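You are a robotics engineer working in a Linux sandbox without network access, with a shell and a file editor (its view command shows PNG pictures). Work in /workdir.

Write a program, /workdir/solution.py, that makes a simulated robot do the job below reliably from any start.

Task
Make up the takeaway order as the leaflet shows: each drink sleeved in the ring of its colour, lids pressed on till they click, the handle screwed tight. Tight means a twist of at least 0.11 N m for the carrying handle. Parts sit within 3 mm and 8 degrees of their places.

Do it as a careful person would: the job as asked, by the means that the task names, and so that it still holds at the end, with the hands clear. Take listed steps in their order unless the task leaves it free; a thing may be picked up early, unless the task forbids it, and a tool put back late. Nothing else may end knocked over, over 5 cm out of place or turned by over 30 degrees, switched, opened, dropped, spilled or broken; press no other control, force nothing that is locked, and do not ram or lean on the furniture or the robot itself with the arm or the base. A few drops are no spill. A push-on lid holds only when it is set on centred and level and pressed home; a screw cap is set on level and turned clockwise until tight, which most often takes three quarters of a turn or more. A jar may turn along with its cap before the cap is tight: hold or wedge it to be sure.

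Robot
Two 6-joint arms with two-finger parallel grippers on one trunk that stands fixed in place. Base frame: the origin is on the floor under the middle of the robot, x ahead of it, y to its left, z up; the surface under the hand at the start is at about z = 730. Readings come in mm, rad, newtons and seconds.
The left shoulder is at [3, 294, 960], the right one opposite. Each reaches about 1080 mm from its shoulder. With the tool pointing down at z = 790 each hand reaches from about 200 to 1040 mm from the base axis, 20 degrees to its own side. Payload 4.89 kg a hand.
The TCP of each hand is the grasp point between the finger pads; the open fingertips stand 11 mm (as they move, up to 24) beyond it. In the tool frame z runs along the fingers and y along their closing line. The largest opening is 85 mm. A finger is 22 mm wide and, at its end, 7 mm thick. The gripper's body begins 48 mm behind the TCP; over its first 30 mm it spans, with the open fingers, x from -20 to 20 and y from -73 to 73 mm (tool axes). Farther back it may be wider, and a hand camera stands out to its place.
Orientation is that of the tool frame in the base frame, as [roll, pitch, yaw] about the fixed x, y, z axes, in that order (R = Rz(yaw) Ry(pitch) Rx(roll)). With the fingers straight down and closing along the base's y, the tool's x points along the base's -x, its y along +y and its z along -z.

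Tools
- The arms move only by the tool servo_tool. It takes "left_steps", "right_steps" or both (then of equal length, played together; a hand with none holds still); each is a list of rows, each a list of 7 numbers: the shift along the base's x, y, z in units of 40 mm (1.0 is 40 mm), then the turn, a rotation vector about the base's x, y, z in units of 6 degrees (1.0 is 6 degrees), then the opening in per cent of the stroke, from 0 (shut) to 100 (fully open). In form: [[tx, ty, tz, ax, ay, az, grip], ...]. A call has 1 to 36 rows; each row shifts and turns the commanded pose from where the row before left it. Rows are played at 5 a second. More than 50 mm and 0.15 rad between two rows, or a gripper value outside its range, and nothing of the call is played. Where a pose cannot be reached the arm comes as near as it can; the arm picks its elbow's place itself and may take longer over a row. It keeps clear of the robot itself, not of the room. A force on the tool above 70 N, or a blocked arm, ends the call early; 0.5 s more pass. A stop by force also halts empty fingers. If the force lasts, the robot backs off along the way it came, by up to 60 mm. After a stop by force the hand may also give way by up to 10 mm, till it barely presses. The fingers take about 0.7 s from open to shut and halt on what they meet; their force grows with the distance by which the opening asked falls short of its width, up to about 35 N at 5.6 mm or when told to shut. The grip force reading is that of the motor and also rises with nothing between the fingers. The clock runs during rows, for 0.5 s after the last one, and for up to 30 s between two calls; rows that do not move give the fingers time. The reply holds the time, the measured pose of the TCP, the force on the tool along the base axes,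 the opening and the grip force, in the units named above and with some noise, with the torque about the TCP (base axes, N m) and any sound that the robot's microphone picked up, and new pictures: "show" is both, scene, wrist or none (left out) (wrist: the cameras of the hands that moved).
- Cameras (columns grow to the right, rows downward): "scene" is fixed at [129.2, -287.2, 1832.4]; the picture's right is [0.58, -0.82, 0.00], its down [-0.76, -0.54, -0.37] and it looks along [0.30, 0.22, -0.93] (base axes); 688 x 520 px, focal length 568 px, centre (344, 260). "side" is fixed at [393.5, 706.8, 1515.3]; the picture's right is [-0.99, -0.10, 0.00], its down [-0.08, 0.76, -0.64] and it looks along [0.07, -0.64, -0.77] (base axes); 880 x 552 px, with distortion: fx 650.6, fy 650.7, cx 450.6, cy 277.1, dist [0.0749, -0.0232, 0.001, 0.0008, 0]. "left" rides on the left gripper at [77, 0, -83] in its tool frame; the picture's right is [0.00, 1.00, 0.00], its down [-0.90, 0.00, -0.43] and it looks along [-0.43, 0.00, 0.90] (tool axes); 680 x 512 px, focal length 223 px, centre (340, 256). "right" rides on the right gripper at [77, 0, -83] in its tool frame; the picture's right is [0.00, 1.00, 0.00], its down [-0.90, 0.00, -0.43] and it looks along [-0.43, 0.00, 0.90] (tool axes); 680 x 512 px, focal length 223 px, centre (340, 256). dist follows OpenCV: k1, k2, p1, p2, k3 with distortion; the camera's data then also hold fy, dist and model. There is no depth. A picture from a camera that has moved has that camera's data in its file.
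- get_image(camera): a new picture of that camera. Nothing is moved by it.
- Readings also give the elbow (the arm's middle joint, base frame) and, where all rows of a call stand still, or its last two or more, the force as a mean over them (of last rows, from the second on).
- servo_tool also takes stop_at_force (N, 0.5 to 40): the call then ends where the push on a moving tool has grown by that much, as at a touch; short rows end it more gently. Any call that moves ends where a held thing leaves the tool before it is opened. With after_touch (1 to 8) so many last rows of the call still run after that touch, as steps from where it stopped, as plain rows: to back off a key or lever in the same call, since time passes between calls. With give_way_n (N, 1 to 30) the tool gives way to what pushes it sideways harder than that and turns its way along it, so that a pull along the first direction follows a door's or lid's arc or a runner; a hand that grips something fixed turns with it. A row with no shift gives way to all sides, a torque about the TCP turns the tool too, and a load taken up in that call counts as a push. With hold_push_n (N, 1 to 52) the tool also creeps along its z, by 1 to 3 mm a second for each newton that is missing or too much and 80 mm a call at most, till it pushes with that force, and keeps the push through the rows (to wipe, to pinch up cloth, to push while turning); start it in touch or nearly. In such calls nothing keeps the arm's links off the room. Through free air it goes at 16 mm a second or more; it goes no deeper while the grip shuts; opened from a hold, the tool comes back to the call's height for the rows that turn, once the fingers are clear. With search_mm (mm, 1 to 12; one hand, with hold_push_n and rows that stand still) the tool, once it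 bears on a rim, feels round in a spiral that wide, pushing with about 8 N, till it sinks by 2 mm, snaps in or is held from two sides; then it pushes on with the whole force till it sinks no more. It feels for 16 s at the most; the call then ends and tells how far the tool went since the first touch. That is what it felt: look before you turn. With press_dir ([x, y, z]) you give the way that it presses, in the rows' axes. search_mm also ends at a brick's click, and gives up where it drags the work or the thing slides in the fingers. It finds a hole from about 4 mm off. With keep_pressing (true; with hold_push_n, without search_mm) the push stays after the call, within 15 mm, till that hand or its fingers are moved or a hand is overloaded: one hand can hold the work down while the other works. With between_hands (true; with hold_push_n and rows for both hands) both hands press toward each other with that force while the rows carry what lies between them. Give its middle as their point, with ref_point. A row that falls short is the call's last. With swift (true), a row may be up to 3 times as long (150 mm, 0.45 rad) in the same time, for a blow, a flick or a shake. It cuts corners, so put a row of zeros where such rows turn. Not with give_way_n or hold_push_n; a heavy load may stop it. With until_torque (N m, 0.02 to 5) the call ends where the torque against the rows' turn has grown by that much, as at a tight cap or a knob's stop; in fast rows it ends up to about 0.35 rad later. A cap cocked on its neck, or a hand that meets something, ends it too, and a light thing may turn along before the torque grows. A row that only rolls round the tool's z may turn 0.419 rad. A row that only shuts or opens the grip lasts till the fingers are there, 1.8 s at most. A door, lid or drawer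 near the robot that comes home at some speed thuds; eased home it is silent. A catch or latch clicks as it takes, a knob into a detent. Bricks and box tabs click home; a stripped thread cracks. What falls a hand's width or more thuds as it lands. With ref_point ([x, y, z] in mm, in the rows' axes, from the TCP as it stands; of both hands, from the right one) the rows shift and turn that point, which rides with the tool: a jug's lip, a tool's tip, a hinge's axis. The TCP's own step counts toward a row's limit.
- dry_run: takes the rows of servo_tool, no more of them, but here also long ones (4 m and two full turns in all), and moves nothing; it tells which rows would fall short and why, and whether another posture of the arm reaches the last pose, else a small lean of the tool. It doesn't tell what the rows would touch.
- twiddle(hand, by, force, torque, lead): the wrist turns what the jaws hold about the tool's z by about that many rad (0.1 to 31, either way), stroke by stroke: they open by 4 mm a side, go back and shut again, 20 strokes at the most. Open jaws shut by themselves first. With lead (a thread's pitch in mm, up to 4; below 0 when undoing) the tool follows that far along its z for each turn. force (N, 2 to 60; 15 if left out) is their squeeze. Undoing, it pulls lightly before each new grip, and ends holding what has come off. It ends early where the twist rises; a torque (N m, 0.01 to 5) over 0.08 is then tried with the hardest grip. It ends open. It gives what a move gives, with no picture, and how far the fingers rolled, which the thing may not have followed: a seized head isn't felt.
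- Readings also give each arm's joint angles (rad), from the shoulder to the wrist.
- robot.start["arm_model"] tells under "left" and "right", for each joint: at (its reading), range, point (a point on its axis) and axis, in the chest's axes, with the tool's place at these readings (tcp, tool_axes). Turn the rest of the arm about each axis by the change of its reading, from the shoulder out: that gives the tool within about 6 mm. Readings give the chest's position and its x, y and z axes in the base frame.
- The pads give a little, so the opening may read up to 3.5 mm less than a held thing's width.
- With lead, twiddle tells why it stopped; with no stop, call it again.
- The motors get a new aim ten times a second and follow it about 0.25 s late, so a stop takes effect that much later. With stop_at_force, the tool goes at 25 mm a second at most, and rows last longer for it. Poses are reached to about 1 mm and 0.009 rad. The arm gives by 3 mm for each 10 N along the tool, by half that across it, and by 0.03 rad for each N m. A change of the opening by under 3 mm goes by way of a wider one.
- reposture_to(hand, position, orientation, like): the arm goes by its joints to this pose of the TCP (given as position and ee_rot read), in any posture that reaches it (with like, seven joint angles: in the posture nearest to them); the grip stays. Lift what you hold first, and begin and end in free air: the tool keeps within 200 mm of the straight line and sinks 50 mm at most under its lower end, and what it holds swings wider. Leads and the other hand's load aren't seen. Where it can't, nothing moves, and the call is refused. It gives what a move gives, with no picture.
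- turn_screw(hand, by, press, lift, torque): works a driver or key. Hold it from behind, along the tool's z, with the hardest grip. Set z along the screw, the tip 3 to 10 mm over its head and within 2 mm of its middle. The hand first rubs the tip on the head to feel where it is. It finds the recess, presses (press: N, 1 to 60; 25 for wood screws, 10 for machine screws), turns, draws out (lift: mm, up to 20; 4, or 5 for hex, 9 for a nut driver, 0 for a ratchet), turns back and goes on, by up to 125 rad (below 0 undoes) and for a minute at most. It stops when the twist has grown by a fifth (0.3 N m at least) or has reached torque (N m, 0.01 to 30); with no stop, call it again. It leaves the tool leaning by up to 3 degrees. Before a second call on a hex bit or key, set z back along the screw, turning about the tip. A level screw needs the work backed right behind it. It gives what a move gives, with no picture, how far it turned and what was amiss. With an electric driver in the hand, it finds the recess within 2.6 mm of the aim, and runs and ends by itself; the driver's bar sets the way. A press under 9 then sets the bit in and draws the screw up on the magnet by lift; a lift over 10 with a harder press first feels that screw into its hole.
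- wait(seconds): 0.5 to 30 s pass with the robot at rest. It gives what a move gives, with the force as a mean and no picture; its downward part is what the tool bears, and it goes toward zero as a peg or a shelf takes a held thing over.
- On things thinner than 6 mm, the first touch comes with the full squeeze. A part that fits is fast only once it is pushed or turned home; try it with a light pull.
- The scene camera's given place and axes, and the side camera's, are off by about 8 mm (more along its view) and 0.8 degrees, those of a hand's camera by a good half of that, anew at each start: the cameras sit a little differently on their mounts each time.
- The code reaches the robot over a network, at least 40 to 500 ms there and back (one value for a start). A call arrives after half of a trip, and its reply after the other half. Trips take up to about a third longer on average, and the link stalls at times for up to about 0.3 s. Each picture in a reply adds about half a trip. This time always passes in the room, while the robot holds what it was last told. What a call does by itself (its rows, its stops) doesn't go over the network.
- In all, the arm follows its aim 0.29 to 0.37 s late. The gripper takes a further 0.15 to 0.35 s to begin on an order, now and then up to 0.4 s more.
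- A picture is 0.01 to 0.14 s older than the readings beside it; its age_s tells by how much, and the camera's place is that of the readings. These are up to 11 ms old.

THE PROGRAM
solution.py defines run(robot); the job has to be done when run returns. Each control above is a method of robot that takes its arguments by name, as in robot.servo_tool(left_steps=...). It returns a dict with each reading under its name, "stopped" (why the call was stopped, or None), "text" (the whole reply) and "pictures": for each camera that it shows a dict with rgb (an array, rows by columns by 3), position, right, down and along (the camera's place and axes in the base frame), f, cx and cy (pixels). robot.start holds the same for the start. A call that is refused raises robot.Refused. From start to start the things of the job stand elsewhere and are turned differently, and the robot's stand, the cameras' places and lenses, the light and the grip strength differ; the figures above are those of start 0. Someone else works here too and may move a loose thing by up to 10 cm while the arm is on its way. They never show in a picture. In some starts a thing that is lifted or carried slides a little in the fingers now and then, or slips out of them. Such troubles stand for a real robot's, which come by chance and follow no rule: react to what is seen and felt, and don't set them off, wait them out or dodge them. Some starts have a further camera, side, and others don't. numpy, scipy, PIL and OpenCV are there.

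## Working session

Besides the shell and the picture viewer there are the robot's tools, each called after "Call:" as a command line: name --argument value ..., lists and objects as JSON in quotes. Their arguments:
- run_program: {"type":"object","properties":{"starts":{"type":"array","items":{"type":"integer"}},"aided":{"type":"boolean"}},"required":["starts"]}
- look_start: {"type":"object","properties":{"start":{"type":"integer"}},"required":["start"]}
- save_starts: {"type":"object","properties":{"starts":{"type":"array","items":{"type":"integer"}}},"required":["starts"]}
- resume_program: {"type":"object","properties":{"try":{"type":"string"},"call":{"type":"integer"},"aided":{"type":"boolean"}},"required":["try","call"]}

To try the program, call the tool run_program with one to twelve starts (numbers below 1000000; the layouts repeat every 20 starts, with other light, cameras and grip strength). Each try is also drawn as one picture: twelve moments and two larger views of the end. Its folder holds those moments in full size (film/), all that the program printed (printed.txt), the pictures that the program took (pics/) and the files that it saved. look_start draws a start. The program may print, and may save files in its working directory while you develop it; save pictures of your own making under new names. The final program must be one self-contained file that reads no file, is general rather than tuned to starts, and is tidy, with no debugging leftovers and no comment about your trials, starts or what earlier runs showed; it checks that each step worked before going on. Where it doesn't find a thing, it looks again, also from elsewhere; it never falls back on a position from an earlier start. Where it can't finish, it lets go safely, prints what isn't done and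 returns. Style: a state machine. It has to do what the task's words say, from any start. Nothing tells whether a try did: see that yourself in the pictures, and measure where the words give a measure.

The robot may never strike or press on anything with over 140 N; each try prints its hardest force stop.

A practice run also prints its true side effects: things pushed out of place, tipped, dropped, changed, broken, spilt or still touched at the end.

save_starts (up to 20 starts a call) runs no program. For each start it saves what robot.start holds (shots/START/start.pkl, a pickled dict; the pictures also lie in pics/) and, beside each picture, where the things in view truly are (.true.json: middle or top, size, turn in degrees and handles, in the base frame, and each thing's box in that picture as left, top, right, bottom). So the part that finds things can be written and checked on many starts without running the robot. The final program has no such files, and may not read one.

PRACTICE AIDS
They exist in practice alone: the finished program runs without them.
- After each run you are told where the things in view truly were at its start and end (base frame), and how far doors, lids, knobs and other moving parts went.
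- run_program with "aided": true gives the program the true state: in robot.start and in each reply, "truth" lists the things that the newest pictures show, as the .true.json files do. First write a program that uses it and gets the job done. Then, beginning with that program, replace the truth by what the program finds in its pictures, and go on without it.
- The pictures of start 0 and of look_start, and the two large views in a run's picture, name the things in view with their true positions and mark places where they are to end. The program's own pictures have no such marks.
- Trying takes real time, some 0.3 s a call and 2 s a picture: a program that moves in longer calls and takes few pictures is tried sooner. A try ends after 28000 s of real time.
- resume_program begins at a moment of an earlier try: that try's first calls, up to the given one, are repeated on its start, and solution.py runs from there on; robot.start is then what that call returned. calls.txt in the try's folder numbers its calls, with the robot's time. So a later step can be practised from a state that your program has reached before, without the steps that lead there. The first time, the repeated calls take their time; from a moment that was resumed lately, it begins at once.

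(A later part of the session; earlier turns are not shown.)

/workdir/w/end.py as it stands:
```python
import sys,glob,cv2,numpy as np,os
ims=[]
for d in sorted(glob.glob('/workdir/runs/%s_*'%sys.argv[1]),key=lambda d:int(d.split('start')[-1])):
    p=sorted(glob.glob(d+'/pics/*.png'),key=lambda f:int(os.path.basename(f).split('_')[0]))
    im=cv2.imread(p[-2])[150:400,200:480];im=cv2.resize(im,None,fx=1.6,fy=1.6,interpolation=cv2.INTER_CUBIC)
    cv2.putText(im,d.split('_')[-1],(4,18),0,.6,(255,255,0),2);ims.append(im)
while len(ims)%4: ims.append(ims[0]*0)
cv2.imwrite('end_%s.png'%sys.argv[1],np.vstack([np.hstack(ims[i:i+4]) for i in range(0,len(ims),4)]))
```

Call:
run_program --starts '[151,152,153,154,155,156,157,158,159,160,161,162]'

```text
start 151: the program ran to its end; ended at 1036 s after 475 calls; force stops 0; side effects: none; picture: runs/028_start151/film.png
truly, at the start (base frame, mm): cup carrier middle [741.0, -16.0, 742.0], turned -81.0 degrees; cup sleeve middle [689.0, 234.0, 747.0], turned -64.0 degrees; espresso cup middle [945.0, -348.0, 763.0], turned -103.0 degrees; cream pot middle [552.0, 16.0, 742.0], turned 93.0 degrees; cup sleeve middle [651.0, -355.0, 747.0], turned -130.0 degrees; decaf cup middle [862.0, 280.0, 763.0], turned -79.0 degrees; cream pot middle [545.0, -287.0, 742.0], turned 129.0 degrees; cup sleeve middle [766.0, 378.0, 747.0], turned 160.0 degrees; macchiato cup middle [646.0, 505.0, 763.0], turned -94.0 degrees; cream pot middle [506.0, 285.0, 742.0], turned -47.0 degrees; cup sleeve middle [618.0, -519.0, 747.0], turned 3.0 degrees; mocha cup middle [787.0, -317.0, 763.0], turned 14.0 degrees; cream pot middle [797.0, -435.0, 742.0], turned -100.0 degrees; wrapped biscuit middle [485.0, -7.0,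 761.0], turned -86.0 degrees; wrapped biscuit middle [490.0, -87.0, 761.0], turned -86.0 degrees; sip lid middle [500.0, 176.0, 738.0], turned -43.0 degrees
truly, at the end (base frame, mm): cup carrier middle [742.0, -17.0, 742.0], turned -82.0 degrees; cup sleeve middle [686.0, 27.0, 762.0], turned -141.0 degrees; espresso cup middle [782.0, 41.0, 770.0], turned -6.0 degrees; cream pot middle [692.0, 99.0, 749.0], turned 29.0 degrees; cup sleeve middle [701.0, -76.0, 762.0], turned -26.0 degrees; decaf cup middle [796.0, -61.0, 770.0], turned -157.0 degrees; cream pot middle [728.0, -143.0, 749.0], turned 7.0 degrees; cup sleeve middle [781.0, 41.0, 762.0], turned 75.0 degrees; macchiato cup middle [686.0, 27.0, 770.0], turned 164.0 degrees; cream pot middle [755.0, 108.0, 749.0], turned -155.0 degrees; cup sleeve middle [796.0, -61.0, 762.0], turned -57.0 degrees; mocha cup middle [701.0, -76.0, 770.0], turned -66.0 degrees; cream pot middle [792.0, -133.0, 749.0], turned -8.0 degrees; wrapped biscuit middle [810.0, -7.0, 763.0], turned -82.0 degrees; wrapped biscuit middle [673.0, -27.0, 763.0], turned -81.0 degrees; sip lid middle [686.0, 27.0, 807.0], turned -50.0 degrees
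The order is made up.

start 152: the program ran to its end; ended at 912 s after 440 calls; force stops 0; side effects: none; picture: runs/028_start152/film.png
truly, at the start (base frame, mm): cup carrier middle [746.0, 126.0, 742.0], turned 97.0 degrees; cup sleeve middle [523.0, 158.0, 747.0], turned 121.0 degrees; espresso cup middle [750.0, -441.0, 763.0], turned -155.0 degrees; cream pot middle [581.0, 445.0, 742.0], turned 87.0 degrees; cup sleeve middle [810.0, -87.0, 747.0], turned -83.0 degrees; decaf cup middle [715.0, 382.0, 763.0], turned 76.0 degrees; cream pot middle [511.0, -403.0, 742.0], turned 72.0 degrees; cup sleeve middle [545.0, 553.0, 747.0], turned -73.0 degrees; macchiato cup middle [864.0, 419.0, 763.0], turned 49.0 degrees; cream pot middle [514.0, 400.0, 742.0], turned 0.0 degrees; cup sleeve middle [759.0, -345.0, 747.0], turned -107.0 degrees; mocha cup middle [625.0, -120.0, 763.0], turned -28.0 degrees; cream pot middle [539.0, -295.0, 742.0], turned -83.0 degrees; wrapped biscuit middle [530.0, 70.0, 761.0], turned -90.0 degrees; wrapped biscuit middle [530.0, -10.0, 761.0], turned -90.0 degrees; sip lid middle [603.0, 363.0, 738.0], turned -88.0 degrees
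truly, at the end (base frame, mm): cup carrier middle [746.0, 125.0, 742.0], turned 97.0 degrees; cup sleeve middle [800.0, 80.0, 762.0], turned -94.0 degrees; espresso cup middle [704.0, 69.0, 770.0], turned -44.0 degrees; cream pot middle [764.0, 250.0, 749.0], turned -45.0 degrees; cup sleeve middle [693.0, 171.0, 762.0], turned 42.0 degrees; decaf cup middle [693.0, 171.0, 770.0], turned 167.0 degrees; cream pot middle [793.0, 8.0, 749.0], turned 139.0 degrees; cup sleeve middle [787.0, 183.0, 762.0], turned 174.0 degrees; macchiato cup middle [800.0, 79.0, 770.0], turned -41.0 degrees; cream pot middle [699.0, 243.0, 749.0], turned 72.0 degrees; cup sleeve middle [704.0, 68.0, 762.0], turned -74.0 degrees; mocha cup middle [788.0, 183.0, 770.0], turned 98.0 degrees; cream pot middle [728.0, 0.0, 749.0], turned 71.0 degrees; wrapped biscuit middle [676.0, 116.0, 763.0], turned -83.0 degrees; wrapped biscuit middle [815.0, 134.0, 763.0], turned -83.0 degrees; sip lid middle [788.0, 183.0, 807.0], turned -79.0 degrees
The order is made up.

start 153: the program ran to its end; ended at 1395 s after 575 calls; force stops 0; side effects: none; picture: runs/028_start153/film.png
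truly, at the start (base frame, mm): cup carrier middle [595.0, -20.0, 742.0], turned -90.0 degrees; cup sleeve middle [625.0, 435.0, 747.0], turned 60.0 degrees; espresso cup middle [676.0, -304.0, 763.0], turned 7.0 degrees; cream pot middle [525.0, 267.0, 742.0], turned -95.0 degrees; cup sleeve middle [862.0, -234.0, 747.0], turned -157.0 degrees; decaf cup middle [731.0, 258.0, 763.0], turned -29.0 degrees; cream pot middle [715.0, -223.0, 742.0], turned -136.0 degrees; cup sleeve middle [621.0, 277.0, 747.0], turned -95.0 degrees; macchiato cup middle [460.0, 467.0, 763.0], turned -37.0 degrees; cream pot middle [407.0, 158.0, 742.0], turned 19.0 degrees; cup sleeve middle [422.0, -369.0, 747.0], turned -69.0 degrees; mocha cup middle [444.0, -241.0, 763.0], turned 142.0 degrees; cream pot middle [625.0, -476.0, 742.0], turned 36.0 degrees; wrapped biscuit middle [394.0, 75.0, 761.0], turned -70.0 degrees; wrapped biscuit middle [421.0, 0.0, 761.0], turned -70.0 degrees; sip lid middle [587.0, 187.0, 738.0], turned 171.0 degrees
truly, at the end (base frame, mm): cup carrier middle [595.0, -21.0, 742.0], turned -90.0 degrees; cup sleeve middle [547.0, 32.0, 762.0], turned -45.0 degrees; espresso cup middle [644.0, 31.0, 770.0], turned 95.0 degrees; cream pot middle [627.0, 101.0, 749.0], turned -125.0 degrees; cup sleeve middle [642.0, -72.0, 762.0], turned -106.0 degrees; decaf cup middle [642.0, -72.0, 770.0], turned -108.0 degrees; cream pot middle [627.0, -143.0, 749.0], turned -64.0 degrees; cup sleeve middle [644.0, 31.0, 762.0], turned 148.0 degrees; macchiato cup middle [548.0, 32.0, 770.0], turned -154.0 degrees; cream pot middle [564.0, 101.0, 749.0], turned -66.0 degrees; cup sleeve middle [547.0, -72.0, 762.0], turned 77.0 degrees; mocha cup middle [547.0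, -72.0, 770.0], turned 42.0 degrees; cream pot middle [563.0, -142.0, 749.0], turned 19.0 degrees; wrapped biscuit middle [666.0, -21.0, 763.0], turned -90.0 degrees; wrapped biscuit middle [526.0, -20.0, 763.0], turned -90.0 degrees; sip lid middle [644.0, 31.0, 807.0], turned -106.0 degrees
In carry: stopped in row 11 (right hand): the held thing left the tool; the commanded pose is now the measured
A fallen pot was picked up and put on the table.
A fallen pot was picked up and put on the table.
The order is made up.

start 154: the program ran to its end; ended at 885 s after 427 calls; force stops 0; side effects: none; picture: runs/028_start154/film.png
truly, at the start (base frame, mm): cup carrier middle [585.0, 78.0, 742.0], turned -91.0 degrees; cup sleeve middle [688.0, 527.0, 747.0], turned -66.0 degrees; espresso cup middle [765.0, -163.0, 763.0], turned -74.0 degrees; cream pot middle [625.0, 284.0, 742.0], turned 147.0 degrees; cup sleeve middle [521.0, -239.0, 747.0], turned 98.0 degrees; decaf cup middle [568.0, 427.0, 763.0], turned -177.0 degrees; cream pot middle [437.0, -369.0, 742.0], turned 83.0 degrees; cup sleeve middle [354.0, 311.0, 747.0], turned 43.0 degrees; macchiato cup middle [747.0, 353.0, 763.0], turned 12.0 degrees; cream pot middle [496.0, 598.0, 742.0], turned -97.0 degrees; cup sleeve middle [689.0, -402.0, 747.0], turned 55.0 degrees; mocha cup middle [603.0, -141.0, 763.0], turned -85.0 degrees; cream pot middle [729.0, -16.0, 742.0], turned 95.0 degrees; wrapped biscuit middle [426.0, 68.0, 761.0], turned -99.0 degrees; wrapped biscuit middle [414.0, -11.0, 761.0], turned -99.0 degrees; sip lid middle [537.0, 318.0, 738.0], turned -82.0 degrees
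truly, at the end (base frame, mm): cup carrier middle [586.0, 77.0, 742.0], turned -91.0 degrees; cup sleeve middle [635.0, 128.0, 762.0], turned -178.0 degrees; espresso cup middle [635.0, 128.0, 770.0], turned 0.0 degrees; cream pot middle [619.0, 199.0, 749.0], turned 69.0 degrees; cup sleeve middle [538.0, 26.0, 762.0], turned 115.0 degrees; decaf cup middle [633.0, 24.0, 770.0], turned 98.0 degrees; cream pot middle [553.0, -45.0, 749.0], turned 50.0 degrees; cup sleeve middle [539.0, 130.0, 762.0], turned -54.0 degrees; macchiato cup middle [538.0, 130.0, 770.0], turned 99.0 degrees; cream pot middle [554.0, 200.0, 749.0], turned -90.0 degrees; cup sleeve middle [633.0, 24.0, 762.0], turned -27.0 degrees; mocha cup middle [538.0, 25.0, 770.0], turned 157.0 degrees; cream pot middle [616.0, -45.0, 749.0], turned 161.0 degrees; wrapped biscuit middle [516.0, 77.0, 763.0], turned -91.0 degrees; wrapped biscuit middle [656.0, 76.0, 763.0], turned -91.0 degrees; sip lid middle [635.0, 128.0, 807.0], turned -46.0 degrees
The order is made up.

start 155: the program ran to its end; ended at 1006 s after 465 calls; force stops 0; side effects: none; picture: runs/028_start155/film.png
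truly, at the start (base frame, mm): cup carrier middle [629.0, 20.0, 742.0], turned -93.0 degrees; cup sleeve middle [574.0, 373.0, 747.0], turned 59.0 degrees; espresso cup middle [413.0, -357.0, 763.0], turned -170.0 degrees; cream pot middle [452.0, 310.0, 742.0], turned 101.0 degrees; cup sleeve middle [662.0, -194.0, 747.0], turned 9.0 degrees; decaf cup middle [564.0, 274.0, 763.0], turned -20.0 degrees; cream pot middle [637.0, -303.0, 742.0], turned -66.0 degrees; cup sleeve middle [459.0, 528.0, 747.0], turned -22.0 degrees; macchiato cup middle [670.0, 252.0, 763.0], turned 56.0 degrees; cream pot middle [393.0, 229.0, 742.0], turned 173.0 degrees; cup sleeve middle [519.0, -240.0, 747.0], turned -129.0 degrees; mocha cup middle [425.0, -187.0, 763.0], turned -172.0 degrees; cream pot middle [825.0, -171.0, 742.0], turned 96.0 degrees; wrapped biscuit middle [433.0, 136.0, 761.0], turned -81.0 degrees; wrapped biscuit middle [446.0, 57.0, 761.0], turned -81.0 degrees; sip lid middle [585.0, 475.0, 738.0], turned 81.0 degrees
truly, at the end (base frame, mm): cup carrier middle [630.0, 21.0, 742.0], turned -93.0 degrees; cup sleeve middle [681.0, 70.0, 762.0], turned -84.0 degrees; espresso cup middle [681.0, 70.0, 770.0], turned -75.0 degrees; cream pot middle [670.0, 141.0, 749.0], turned 19.0 degrees; cup sleeve middle [675.0, -34.0, 762.0], turned 37.0 degrees; decaf cup middle [675.0, -34.0, 770.0], turned -110.0 degrees; cream pot middle [592.0, -98.0, 749.0], turned -150.0 degrees; cup sleeve middle [585.0, 77.0, 762.0], turned -151.0 degrees; macchiato cup middle [585.0, 77.0, 770.0], turned 149.0 degrees; cream pot middle [605.0, 145.0, 749.0], turned -118.0 degrees; cup sleeve middle [580.0, -28.0, 762.0], turned -39.0 degrees; mocha cup middle [580.0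, -28.0, 770.0], turned 79.0 degrees; cream pot middle [656.0, -103.0, 749.0], turned -117.0 degrees; wrapped biscuit middle [701.0, 18.0, 763.0], turned -93.0 degrees; wrapped biscuit middle [560.0, 25.0, 763.0], turned -93.0 degrees; sip lid middle [681.0, 70.0, 807.0], turned 67.0 degrees
The order is made up.

start 156: the program ran to its end; ended at 1065 s after 500 calls; force stops 0; side effects: none; picture: runs/028_start156/film.png
truly, at the start (base frame, mm): cup carrier middle [566.0, -4.0, 742.0], turned -91.0 degrees; cup sleeve middle [480.0, 203.0, 747.0], turned 82.0 degrees; espresso cup middle [629.0, -335.0, 763.0], turned 120.0 degrees; cream pot middle [587.0, 390.0, 742.0], turned 133.0 degrees; cup sleeve middle [760.0, -383.0, 747.0], turned -138.0 degrees; decaf cup middle [640.0, 254.0, 763.0], turned 13.0 degrees; cream pot middle [374.0, -503.0, 742.0], turned -160.0 degrees; cup sleeve middle [393.0, 213.0, 747.0], turned -94.0 degrees; macchiato cup middle [767.0, 233.0, 763.0], turned -104.0 degrees; cream pot middle [350.0, 293.0, 742.0], turned 111.0 degrees; cup sleeve middle [537.0, -510.0, 747.0], turned -4.0 degrees; mocha cup middle [457.0, -391.0, 763.0], turned -176.0 degrees; cream pot middle [309.0, -218.0, 742.0], turned -89.0 degrees; wrapped biscuit middle [361.0, 90.0, 761.0], turned -92.0 degrees; wrapped biscuit middle [357.0, 10.0, 761.0], turned -92.0 degrees; sip lid middle [448.0, 498.0, 738.0], turned 5.0 degrees
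truly, at the end (base frame, mm): cup carrier middle [571.0, -2.0, 742.0], turned -92.0 degrees; cup sleeve middle [621.0, 49.0, 762.0], turned 2.0 degrees; espresso cup middle [621.0, 48.0, 770.0], turned -150.0 degrees; cream pot middle [608.0, 119.0, 749.0], turned 74.0 degrees; cup sleeve middle [618.0, -55.0, 762.0], turned 32.0 degrees; decaf cup middle [617.0, -55.0, 770.0], turned -73.0 degrees; cream pot middle [598.0, -126.0, 749.0], turned -76.0 degrees; cup sleeve middle [524.0, 51.0, 762.0], turned -176.0 degrees; macchiato cup middle [524.0, 52.0, 770.0], turned -11.0 degrees; cream pot middle [543.0, 121.0, 749.0], turned 45.0 degrees; cup sleeve middle [521.0, -52.0, 762.0], turned 113.0 degrees; mocha cup middle [522.0, -52.0, 770.0], turned -71.0 degrees; cream pot middle [535.0, -124.0, 749.0], turned -2.0 degrees; wrapped biscuit middle [641.0, -4.0, 763.0], turned -92.0 degrees; wrapped biscuit middle [501.0, 0.0, 763.0], turned -92.0 degrees; sip lid middle [621.0, 48.0, 807.0], turned -18.0 degrees
In verify: the biscuit does not sit in its place
The order is made up.

start 157: the program ran to its end; ended at 1021 s after 430 calls; force stops 0; side effects: none; picture: runs/028_start157/film.png
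truly, at the start (base frame, mm): cup carrier middle [695.0, -20.0, 742.0], turned -90.0 degrees; cup sleeve middle [854.0, 429.0, 747.0], turned -59.0 degrees; espresso cup middle [715.0, -279.0, 763.0], turned -84.0 degrees; cream pot middle [519.0, 401.0, 742.0], turned -135.0 degrees; cup sleeve middle [681.0, -368.0, 747.0], turned -88.0 degrees; decaf cup middle [643.0, 471.0, 763.0], turned -45.0 degrees; cream pot middle [816.0, -248.0, 742.0], turned 52.0 degrees; cup sleeve middle [713.0, 243.0, 747.0], turned 108.0 degrees; macchiato cup middle [814.0, 306.0, 763.0], turned 171.0 degrees; cream pot middle [613.0, 344.0, 742.0], turned -153.0 degrees; cup sleeve middle [500.0, -494.0, 747.0], turned -10.0 degrees; mocha cup middle [448.0, -264.0, 763.0], turned -65.0 degrees; cream pot middle [543.0, -232.0, 742.0], turned -4.0 degrees; wrapped biscuit middle [513.0, 54.0, 761.0], turned -80.0 degrees; wrapped biscuit middle [527.0, -25.0, 761.0], turned -80.0 degrees; sip lid middle [615.0, 225.0, 738.0], turned -82.0 degrees
truly, at the end (base frame, mm): cup carrier middle [695.0, -20.0, 742.0], turned -90.0 degrees; cup sleeve middle [743.0, 32.0, 762.0], turned -174.0 degrees; espresso cup middle [743.0, 32.0, 770.0], turned 3.0 degrees; cream pot middle [662.0, 101.0, 749.0], turned -107.0 degrees; cup sleeve middle [743.0, -72.0, 762.0], turned 128.0 degrees; decaf cup middle [743.0, -73.0, 770.0], turned -149.0 degrees; cream pot middle [726.0, -142.0, 749.0], turned 126.0 degrees; cup sleeve middle [647.0, 32.0, 762.0], turned 18.0 degrees; macchiato cup middle [647.0, 32.0, 770.0], turned -99.0 degrees; cream pot middle [726.0, 102.0, 749.0], turned 106.0 degrees; cup sleeve middle [647.0, -72.0, 762.0], turned 114.0 degrees; mocha cup middle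 [647.0, -71.0, 770.0], turned -160.0 degrees; cream pot middle [663.0, -142.0, 749.0], turned -52.0 degrees; wrapped biscuit middle [766.0, -21.0, 763.0], turned -90.0 degrees; wrapped biscuit middle [625.0, -20.0, 763.0], turned -90.0 degrees; sip lid middle [743.0, 32.0, 807.0], turned -60.0 degrees
The order is made up.

start 158: the program ran to its end; ended at 1177 s after 546 calls; force stops 0; side effects: none; picture: runs/028_start158/film.png
truly, at the start (base frame, mm): cup carrier middle [743.0, 78.0, 742.0], turned -92.0 degrees; cup sleeve middle [752.0, 570.0, 747.0], turned -134.0 degrees; espresso cup middle [942.0, -200.0, 763.0], turned -46.0 degrees; cream pot middle [713.0, 279.0, 742.0], turned 65.0 degrees; cup sleeve middle [576.0, -430.0, 747.0], turned -13.0 degrees; decaf cup middle [848.0, 291.0, 763.0], turned -150.0 degrees; cream pot middle [752.0, -131.0, 742.0], turned 78.0 degrees; cup sleeve middle [744.0, 459.0, 747.0], turned -180.0 degrees; macchiato cup middle [943.0, 451.0, 763.0], turned 71.0 degrees; cream pot middle [626.0, 366.0, 742.0], turned 95.0 degrees; cup sleeve middle [845.0, -167.0, 747.0], turned -71.0 degrees; mocha cup middle [650.0, -133.0, 763.0], turned 61.0 degrees; cream pot middle [986.0, -316.0, 742.0], turned 148.0 degrees; wrapped biscuit middle [578.0, 188.0, 761.0], turned -94.0 degrees; wrapped biscuit middle [572.0, 109.0, 761.0], turned -94.0 degrees; sip lid middle [543.0, 372.0, 738.0], turned 58.0 degrees
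truly, at the end (base frame, mm): cup carrier middle [743.0, 79.0, 742.0], turned -92.0 degrees; cup sleeve middle [793.0, 129.0, 762.0], turned -68.0 degrees; espresso cup middle [793.0, 128.0, 770.0], turned -120.0 degrees; cream pot middle [779.0, 199.0, 749.0], turned -12.0 degrees; cup sleeve middle [693.0, 29.0, 762.0], turned 90.0 degrees; decaf cup middle [790.0, 25.0, 770.0], turned 120.0 degrees; cream pot middle [706.0, -42.0, 749.0], turned 170.0 degrees; cup sleeve middle [698.0, 133.0, 762.0], turned 43.0 degrees; macchiato cup middle [698.0, 133.0, 770.0], turned 153.0 degrees; cream pot middle [717.0, 203.0, 749.0], turned 134.0 degrees; cup sleeve middle [790.0, 25.0, 762.0], turned 8.0 degrees; mocha cup middle [693.0, 28.0, 770.0], turned -47.0 degrees; cream pot middle [770.0, -44.0, 749.0], turned -151.0 degrees; wrapped biscuit middle [812.0, 77.0, 763.0], turned -92.0 degrees; wrapped biscuit middle [672.0, 82.0, 763.0], turned -91.0 degrees; sip lid middle [698.0, 133.0, 807.0], turned 36.0 degrees
In take: the fingers missed the lid
The order is made up.

start 159: the program ran to its end; ended at 972 s after 452 calls; force stops 0; side effects: none; picture: runs/028_start159/film.png
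truly, at the start (base frame, mm): cup carrier middle [645.0, -20.0, 742.0], turned -90.0 degrees; cup sleeve middle [633.0, 357.0, 747.0], turned -137.0 degrees; espresso cup middle [798.0, -364.0, 763.0], turned 76.0 degrees; cream pot middle [516.0, 460.0, 742.0], turned -117.0 degrees; cup sleeve middle [660.0, -294.0, 747.0], turned 93.0 degrees; decaf cup middle [819.0, 352.0, 763.0], turned -76.0 degrees; cream pot middle [670.0, -518.0, 742.0], turned -124.0 degrees; cup sleeve middle [745.0, 479.0, 747.0], turned -153.0 degrees; macchiato cup middle [746.0, 204.0, 763.0], turned 96.0 degrees; cream pot middle [610.0, 214.0, 742.0], turned 28.0 degrees; cup sleeve middle [568.0, -282.0, 747.0], turned -170.0 degrees; mocha cup middle [749.0, -256.0, 763.0], turned -13.0 degrees; cream pot middle [454.0, -308.0, 742.0], turned -53.0 degrees; wrapped biscuit middle [451.0, 59.0, 761.0], turned -64.0 degrees; wrapped biscuit middle [486.0, -13.0, 761.0], turned -64.0 degrees; sip lid middle [492.0, 369.0, 738.0], turned -21.0 degrees
truly, at the end (base frame, mm): cup carrier middle [645.0, -18.0, 742.0], turned -90.0 degrees; cup sleeve middle [597.0, 34.0, 762.0], turned 122.0 degrees; espresso cup middle [693.0, 34.0, 770.0], turned 168.0 degrees; cream pot middle [614.0, 104.0, 749.0], turned -122.0 degrees; cup sleeve middle [693.0, -70.0, 762.0], turned -5.0 degrees; decaf cup middle [694.0, -70.0, 770.0], turned -149.0 degrees; cream pot middle [676.0, -140.0, 749.0], turned -60.0 degrees; cup sleeve middle [693.0, 33.0, 762.0], turned 100.0 degrees; macchiato cup middle [597.0, 34.0, 770.0], turned -166.0 degrees; cream pot middle [677.0, 104.0, 749.0], turned -42.0 degrees; cup sleeve middle [598.0, -70.0, 762.0], turned -80.0 degrees; mocha cup middle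 [598.0, -71.0, 770.0], turned -89.0 degrees; cream pot middle [613.0, -140.0, 749.0], turned -125.0 degrees; wrapped biscuit middle [716.0, -19.0, 763.0], turned -90.0 degrees; wrapped biscuit middle [575.0, -18.0, 763.0], turned -90.0 degrees; sip lid middle [693.0, 34.0, 807.0], turned -23.0 degrees
In take: the fingers missed the sleeve
The order is made up.

start 160: the program ran to its end; ended at 1148 s after 522 calls; force stops 0; side effects: none; picture: runs/028_start160/film.png
truly, at the start (base frame, mm): cup carrier middle [606.0, -57.0, 742.0], turned -93.0 degrees; cup sleeve middle [764.0, 326.0, 747.0], turned 90.0 degrees; espresso cup middle [598.0, -525.0, 763.0], turned 108.0 degrees; cream pot middle [620.0, 363.0, 742.0], turned 157.0 degrees; cup sleeve middle [388.0, -316.0, 747.0], turned -133.0 degrees; decaf cup middle [686.0, 146.0, 763.0], turned -83.0 degrees; cream pot middle [462.0, -425.0, 742.0], turned -41.0 degrees; cup sleeve middle [486.0, 198.0, 747.0], turned -146.0 degrees; macchiato cup middle [398.0, 267.0, 763.0], turned 96.0 degrees; cream pot middle [402.0, 31.0, 742.0], turned -18.0 degrees; cup sleeve middle [567.0, -381.0, 747.0], turned 162.0 degrees; mocha cup middle [647.0, -270.0, 763.0], turned -147.0 degrees; cream pot middle [421.0, -216.0, 742.0], turned 158.0 degrees; wrapped biscuit middle [425.0, -62.0, 761.0], turned -96.0 degrees; wrapped biscuit middle [417.0, -141.0, 761.0], turned -96.0 degrees; sip lid middle [464.0, 357.0, 738.0], turned -153.0 degrees
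truly, at the end (base frame, mm): cup carrier middle [608.0, -55.0, 742.0], turned -93.0 degrees; cup sleeve middle [659.0, -6.0, 762.0], turned 177.0 degrees; espresso cup middle [659.0, -6.0, 770.0], turned -143.0 degrees; cream pot middle [647.0, 65.0, 749.0], turned -16.0 degrees; cup sleeve middle [558.0, -105.0, 762.0], turned -39.0 degrees; decaf cup middle [653.0, -110.0, 770.0], turned 172.0 degrees; cream pot middle [634.0, -179.0, 749.0], turned 133.0 degrees; cup sleeve middle [562.0, -1.0, 762.0], turned 133.0 degrees; macchiato cup middle [562.0, -1.0, 770.0], turned 6.0 degrees; cream pot middle [583.0, 68.0, 749.0], turned -92.0 degrees; cup sleeve middle [653.0, -110.0, 762.0], turned 64.0 degrees; mocha cup middle [558.0, -105.0, 770.0], turned 151.0 degrees; cream pot middle [569.0, -176.0, 749.0], turned 43.0 degrees; wrapped biscuit middle [539.0, -51.0, 763.0], turned -93.0 degrees; wrapped biscuit middle [677.0, -58.0, 763.0], turned -93.0 degrees; sip lid middle [562.0, -1.0, 807.0], turned 169.0 degrees
In align: the carrier is not where it was
The order is made up.

start 161: the program ran to its end; ended at 1037 s after 509 calls; force stops 0; side effects: none; picture: runs/028_start161/film.png
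truly, at the start (base frame, mm): cup carrier middle [660.0, 25.0, 742.0], turned -91.0 degrees; cup sleeve middle [823.0, 504.0, 747.0], turned 78.0 degrees; espresso cup middle [625.0, -318.0, 763.0], turned 134.0 degrees; cream pot middle [649.0, 254.0, 742.0], turned -163.0 degrees; cup sleeve middle [554.0, -197.0, 747.0], turned 42.0 degrees; decaf cup middle [763.0, 288.0, 763.0], turned 11.0 degrees; cream pot middle [747.0, -172.0, 742.0], turned -18.0 degrees; cup sleeve middle [635.0, 398.0, 747.0], turned -29.0 degrees; macchiato cup middle [562.0, 237.0, 763.0], turned -148.0 degrees; cream pot middle [555.0, 382.0, 742.0], turned 105.0 degrees; cup sleeve middle [794.0, -282.0, 747.0], turned -102.0 degrees; mocha cup middle [457.0, -113.0, 763.0], turned -134.0 degrees; cream pot middle [444.0, -244.0, 742.0], turned -57.0 degrees; wrapped biscuit middle [505.0, 117.0, 761.0], turned -118.0 degrees; wrapped biscuit middle [468.0, 47.0, 761.0], turned -118.0 degrees; sip lid middle [461.0, 278.0, 738.0], turned 68.0 degrees
truly, at the end (base frame, mm): cup carrier middle [660.0, 26.0, 742.0], turned -91.0 degrees; cup sleeve middle [708.0, 77.0, 762.0], turned -26.0 degrees; espresso cup middle [709.0, 78.0, 770.0], turned -141.0 degrees; cream pot middle [694.0, 148.0, 749.0], turned 112.0 degrees; cup sleeve middle [612.0, -25.0, 762.0], turned 132.0 degrees; decaf cup middle [707.0, -26.0, 770.0], turned -56.0 degrees; cream pot middle [690.0, -96.0, 749.0], turned 45.0 degrees; cup sleeve middle [614.0, 79.0, 762.0], turned -136.0 degrees; macchiato cup middle [613.0, 78.0, 770.0], turned -52.0 degrees; cream pot middle [631.0, 150.0, 749.0], turned 135.0 degrees; cup sleeve middle [708.0, -26.0, 762.0], turned 166.0 degrees; mocha cup middle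 [612.0, -25.0, 770.0], turned -67.0 degrees; cream pot middle [625.0, -94.0, 749.0], turned -136.0 degrees; wrapped biscuit middle [729.0, 24.0, 763.0], turned -91.0 degrees; wrapped biscuit middle [590.0, 27.0, 763.0], turned -91.0 degrees; sip lid middle [613.0, 78.0, 807.0], turned 49.0 degrees
In verify: the biscuit does not sit in its place
The order is made up.

start 162: the program ran to its end; ended at 1082 s after 463 calls; force stops 0; side effects: none; picture: runs/028_start162/film.png
truly, at the start (base frame, mm): cup carrier middle [744.0, 69.0, 742.0], turned -88.0 degrees; cup sleeve middle [614.0, 570.0, 747.0], turned -108.0 degrees; espresso cup middle [836.0, -236.0, 763.0], turned 86.0 degrees; cream pot middle [809.0, 550.0, 742.0], turned 162.0 degrees; cup sleeve middle [631.0, -264.0, 747.0], turned 71.0 degrees; decaf cup middle [734.0, 309.0, 763.0], turned -88.0 degrees; cream pot middle [536.0, -35.0, 742.0], turned -18.0 degrees; cup sleeve middle [557.0, 229.0, 747.0], turned -31.0 degrees; macchiato cup middle [870.0, 380.0, 763.0], turned 60.0 degrees; cream pot middle [1014.0, 460.0, 742.0], turned -118.0 degrees; cup sleeve middle [715.0, -243.0, 747.0], turned -96.0 degrees; mocha cup middle [799.0, -148.0, 763.0], turned -91.0 degrees; cream pot middle [537.0, -107.0, 742.0], turned 167.0 degrees; wrapped biscuit middle [546.0, 128.0, 761.0], turned -96.0 degrees; wrapped biscuit middle [538.0, 49.0, 761.0], turned -96.0 degrees; sip lid middle [528.0, 355.0, 738.0], turned -58.0 degrees
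truly, at the end (base frame, mm): cup carrier middle [744.0, 70.0, 742.0], turned -88.0 degrees; cup sleeve middle [790.0, 123.0, 762.0], turned 137.0 degrees; espresso cup middle [790.0, 123.0, 770.0], turned -146.0 degrees; cream pot middle [707.0, 190.0, 749.0], turned -142.0 degrees; cup sleeve middle [698.0, 15.0, 762.0], turned 163.0 degrees; decaf cup middle [793.0, 20.0, 770.0], turned -174.0 degrees; cream pot middle [717.0, -53.0, 749.0], turned 5.0 degrees; cup sleeve middle [694.0, 120.0, 762.0], turned -115.0 degrees; macchiato cup middle [694.0, 119.0, 770.0], turned 148.0 degrees; cream pot middle [771.0, 192.0, 749.0], turned -156.0 degrees; cup sleeve middle [794.0, 19.0, 762.0], turned -9.0 degrees; mocha cup middle [699.0, 16.0, 770.0], turned -142.0 degrees; cream pot middle [781.0, -51.0, 749.0], turned -166.0 degrees; wrapped biscuit middle [813.0, 73.0, 763.0], turned -88.0 degrees; wrapped biscuit middle [675.0, 66.0, 763.0], turned -88.0 degrees; sip lid middle [694.0, 119.0, 807.0], turned -81.0 degrees
The order is made up.
```

```bash
cd /workdir; f(){ echo "== $1"; grep -m1 -B$3 -A$4 "PRINT In" runs/028_start$1/out.txt | sed 's/  */ /g' | cut -c1-$2; }; f 156 170 7 0; f 161 170 7 0; f 158 170 5 11 | grep -v "track_carrier\|leaflet"; f 159 230 4 11| grep -v "track_carrier\|leaflet"; f 160 170 12 22; for d in runs/028_*; do echo $d snaps $(grep -c "heard snap" $d/out.txt) $(grep heard $d/out.txt | grep -v snap | sed 's/.*heard//' | sort | uniq -c | tr '\n' ' ') aligns $(grep -c "align done" $d/out.txt); done; cd w; python3 end.py 028
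```

```text
== 156
[54 131] align done [496.5 -3.4 804.4] yaw -1 pitch -0 w 9.8 18.3 foot 23.5
[55 132] stop row 5 (right hand): touch; [495.9 -3.2 803.5] [0.0, -0.4, 0.2] [0.0, -0.01, -0.01] 9.8
[57 153] stop row 3 (right hand): touch; [498.3 -3.3 790.2] [0.8, -0.3, 1.2] [0.04, -0.05, -0.01] 9.8
[57 153] insert done [498.3 -3.3 790.2] yaw -1 pitch -0 w 9.8 18.1 foot 9.2
[59 156] release done [498.3 -4. 834.7] yaw -1 pitch -0 w 18.0 0.2 
[60 157] sight biscuit [499.4 -4.8 737. ] yaw -91.9 tilt 0.0 sup 0.59 d [1.8 3.2 7. ] w 18.0
[62 162] sight biscuit [499.6 -2.6 737. ] yaw -91.0 tilt 0.0 sup 0.71 d [-0.4 3.4 7. ] w 18.0
[62 162] PRINT In verify: the biscuit does not sit in its place
== 161
[82 178] align done [731. 24.8 807. ] yaw -1 pitch 0 w 10.2 28.0 foot 24.0
[83 180] stop row 5 (left hand): touch; [731.3 25.2 804.8] [0.3, -0.5, -0.6] [-0.01, -0.01, 0.03] 10.2
[85 201] stop row 4 (left hand): touch; [726.9 25. 791. ] [1.8, 0.9, 1.6] [0.06, -0.04, 0.0] 10.2
[85 201] insert done [726.9 25. 791. ] yaw -1 pitch 0 w 10.2 27.6 foot 8.0
[87 204] release done [727.5 25.5 835.7] yaw -1 pitch 0 w 18.3 0.0 
[88 205] sight biscuit [726.2 24.6 737. ] yaw -92.8 tilt 0.0 sup 0.71 d [-0.4 -3.8 7. ] w 18.3
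[90 210] sight biscuit [726.3 24.6 737. ] yaw -92.4 tilt 0.0 sup 0.76 d [-0.4 -3.6 7. ] w 18.3
[90 210] PRINT In verify: the biscuit does not sit in its place
== 158
[438 968] verify done [692.4 27. 872.1] yaw 8 pitch 1 w 62.2 0.1 
[438 968] ===== left lid [542.6 371.7 730. ] yaw 0.0 tilt 0.0 sup 0.82 -> lid at the blue ring None
[438 968] plan yaw 10 pitch -0 room 54.1 reach 449
[440 973] approach lid [542.2 372. 730. ] yaw 0.0 tilt 0.0 sup 0.87 d [-0.4 0.3 0. ] w 70.9
[440 973] approach done [541.1 372.9 829.6] yaw 10 pitch 0 w 70.9 0.2 
[446 986] PRINT In take: the fingers missed the lid
[450 993] recover done [ 377.4 502.6 1029.8] yaw 0 pitch -0 w 54.1 0.1 
[468 1019] survey done [ 402.9 146.7 1030.1] yaw 25 pitch -0 w 84.8 0.0 
[468 1019] sight biscuit [811. 75.5 737. ] yaw -90.6 tilt 0.0 sup 0.66 d [ 0.6 -1.4 7. ] w 84.8
[468 1019] sight biscuit [670.8 80.8 737. ] yaw -89.4 tilt 0.0 sup 0.69 d [ 1.1 -1.6 7. ] w 84.8
[468 1019] sight pot [705.5 -41.5 737. ] yaw -92.4 tilt 0.0 sup 0.84 d [-0.1 0.2 7. ] w 84.8
[468 1019] sight pot [706.7 -41.2 736.9] yaw -92.4 tilt 2.7 sup 0.84 d [-0.4 1.3 6.9] w 84.8
[468 1019] sight pot [769. -43.3 737. ] yaw -92.4 tilt 0.0 sup 0.81 d [-0.9 -0.3 7. ] w 84.8
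== 159
[227 496] ===== right sleeve [ 659.9 -293. 730. ] yaw 0.0 tilt 0.0 sup 0.77 -> sleeve at the orange ring None
[227 496] plan yaw 4 pitch -0 room 42.2 reach 317
[229 501] approach sleeve [ 659.8 -293.7 730. ] yaw 0.0 tilt 0.0 sup 0.87 d [-0. -0.7 0. ] w 76.4
[229 501] approach done [ 659.1 -293.6 830.9] yaw 4 pitch -0 w 76.4 0.1 
[232 507] PRINT In take: the fingers missed the sleeve
[236 514] recover done [ 379.8 -500.1 1029.6] yaw 0 pitch 0 w 59.8 0.1 
[254 543] survey done [ 398.2 -449.9 1029. ] yaw 25 pitch -0 w 85.1 0.0 
[254 543] sight biscuit [714.9 -18.5 737. ] yaw -90.2 tilt 0.0 sup 0.78 d [ 0.3 -0.5 7. ] w 85.1
[254 543] sight biscuit [575.5 -17.4 737. ] yaw -91.5 tilt 0.0 sup 0.72 d [-0.3 0.1 7. ] w 85.1
[254 543] sight pot [ 613.3 -139.9 737. ] yaw -90.2 tilt 0.0 sup 0.91 d [0. 0.2 7. ] w 85.1
[254 543] sight pot [ 613.7 -139.8 737.5] yaw -90.2 tilt 1.0 sup 0.91 d [-0.1 0.6 7.5] w 85.1
[254 543] sight pot [ 676.2 -140. 737. ] yaw -90.2 tilt 0.0 sup 0.87 d [-0. -0.9 7. ] w 85.1
== 160
[139 308] plan yaw 43 pitch -0 room 41.7 reach 367
[141 315] approach pot [620.9 363.9 730. ] yaw 0.0 tilt 0.0 sup 0.98 d [ 0.1 -0. 0. ] w 54.4
[141 315] approach done [621.9 362.8 832.7] yaw 43 pitch 0 w 54.4 0.1 
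[145 324] take done [618.8 364.4 797.3] yaw 43 pitch -0 w 35.9 29.7 foot 30.6
[145 324] plan yaw -125 pitch -0 room 11.9 reach 242
[147 332] track_carrier carrier [607. -56.9 730. ] yaw -93.1 tilt 0.0 sup 0.97 d [0.2 0.1 0. ] w 35.9
[147 332] check_hold pot [646.3 62.5 877.7] yaw -35.1 tilt 0.2 sup 0.95 d [0.9 0.3 0. ] w 35.9
[147 332] check_hold pot [645.8 61.7 876.6] yaw -35.1 tilt 0.2 sup 0.94 d [-0. 0.3 1.1] w 35.9
[147 332] check_hold pot [646.3 62.6 877.9] yaw -35.1 tilt 0.2 sup 0.95 d [ 1. 0.2 -0.2] w 35.9
[147 332] check_hold pot [646.4 62.8 878. ] yaw -35.1 tilt 0.2 sup 0.95 d [ 1.2 0.2 -0.3] w 35.9
[147 332] carry done [645.9 62.3 914.4] yaw -125 pitch -0 w 35.9 30.1 foot 147.7
[149 335] track_carrier carrier [607. -56.9 730. ] yaw -93.1 tilt 0.0 sup 0.00 d [0. 0. 0.] w 35.9
[149 335] PRINT In align: the carrier is not where it was
[150 338] plan yaw 43 pitch -0 room 41.9 reach 365
[152 346] check_hold pot [624. 362.8 877.2] yaw 132.5 tilt 0.1 sup 0.96 d [-1. 0.3 -0. ] w 35.9
[152 346] check_hold pot [623.3 362.1 878.5] yaw 132.5 tilt 0.1 sup 0.97 d [-0. 0.2 -1.3] w 35.9
[152 346] check_hold pot [623.8 362.6 877.6] yaw 132.5 tilt 0.1 sup 0.98 d [-0.7 0.2 -0.4] w 35.9
[152 346] check_hold pot [623.8 362.6 877.6] yaw 132.5 tilt 0.0 sup 0.98 d [-0.8 0.2 -0.4] w 35.9
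[156 360] stop row 28 (left hand): touch; [619.4 362.6 767. ] [-0.3, 0.3, 1.1] [0.03, -0.02, -0.02] 35.9
[160 368] recover done [ 383.4 504.5 1030.4] yaw -0 pitch 0 w 48.1 0.0 
[178 398] survey done [ 401.5 149.5 1031.7] yaw 25 pitch -0 w 84.9 0.0 
[178 398] track_carrier carrier [606.7 -56.5 730. ] yaw -93.2 tilt 0.0 sup 0.97 d [-0.2 0.4 0. ] w 84.9
[178 398] track_carrier carrier [606.7 -56.5 730. ] yaw -93.2 tilt 0.0 sup 0.97 d [0.7 1.5 0. ] w 84.9
[178 398] track_carrier carrier [606.7 -56.5 730. ] yaw -93.2 tilt 0.0 sup 0.97 d [0.7 1.5 0. ] w 84.9
[178 398] track_carrier carrier [606.7 -56.5 730. ] yaw -93.2 tilt 0.0 sup 0.97 d [0.7 1.5 0. ] w 84.9
[178 398] sight biscuit [675.4 -59.6 737. ] yaw -92.9 tilt 0.0 sup 0.85 d [-0.6 -1.3 7. ] w 84.9
[178 398] sight biscuit [537.5 -52.4 737. ] yaw -93.1 tilt 0.0 sup 0.84 d [-0.2 0.6 7. ] w 84.9
[178 398] sight pot [ 567.5 -177.3 737. ] yaw -93.2 tilt 0.0 sup 0.96 d [ 0.8 -0.5 7. ] w 84.9
[178 398] sight pot [ 567.9 -177.3 737.4] yaw -93.2 tilt 1.0 sup 0.96 d [ 0.8 -0.1 7.4] w 84.9
[178 398] sight pot [ 632.7 -180.3 737. ] yaw -93.2 tilt 0.0 sup 0.96 d [0.3 0.8 7. ] w 84.9
[178 398] sight pot [ 633.2 -180.5 737.3] yaw -93.2 tilt 1.2 sup 0.96 d [0.4 1.2 7.3] w 84.9
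[178 398] sight pot [582. 66.9 737. ] yaw -93.2 tilt 0.0 sup 0.94 d [0.2 0.5 7. ] w 84.9
[178 398] sight pot [582.4 67.3 737.4] yaw -93.1 tilt 1.4 sup 0.95 d [-0.3 0.9 7.4] w 84.9
[178 398] leaflet [814.7 -9. 730. ] yaw -0.8 tilt 0.0 sup 0.72
[178 398] cup[686 146]0.91 cup[398 267]0.91 cup[ 597 -524]0.89 cup[ 647 -269]0.88 pot[619 362]0.94 han[ 477 -346]0.98 lid[ 454 -534]0.95 sle[486 198]0.82 lid[ 699 -520]0.
runs/028_start151 snaps 4 aligns 19
runs/028_start152 snaps 4 aligns 19
runs/028_start153 snaps 4 1 thud aligns 19
runs/028_start154 snaps 4 aligns 19
runs/028_start155 snaps 4 aligns 19
runs/028_start156 snaps 4 aligns 22
runs/028_start157 snaps 4 aligns 19
runs/028_start158 snaps 4 aligns 19
runs/028_start159 snaps 4 aligns 19
runs/028_start160 snaps 4 aligns 19
runs/028_start161 snaps 4 aligns 19
runs/028_start162 snaps 4 aligns 19
```

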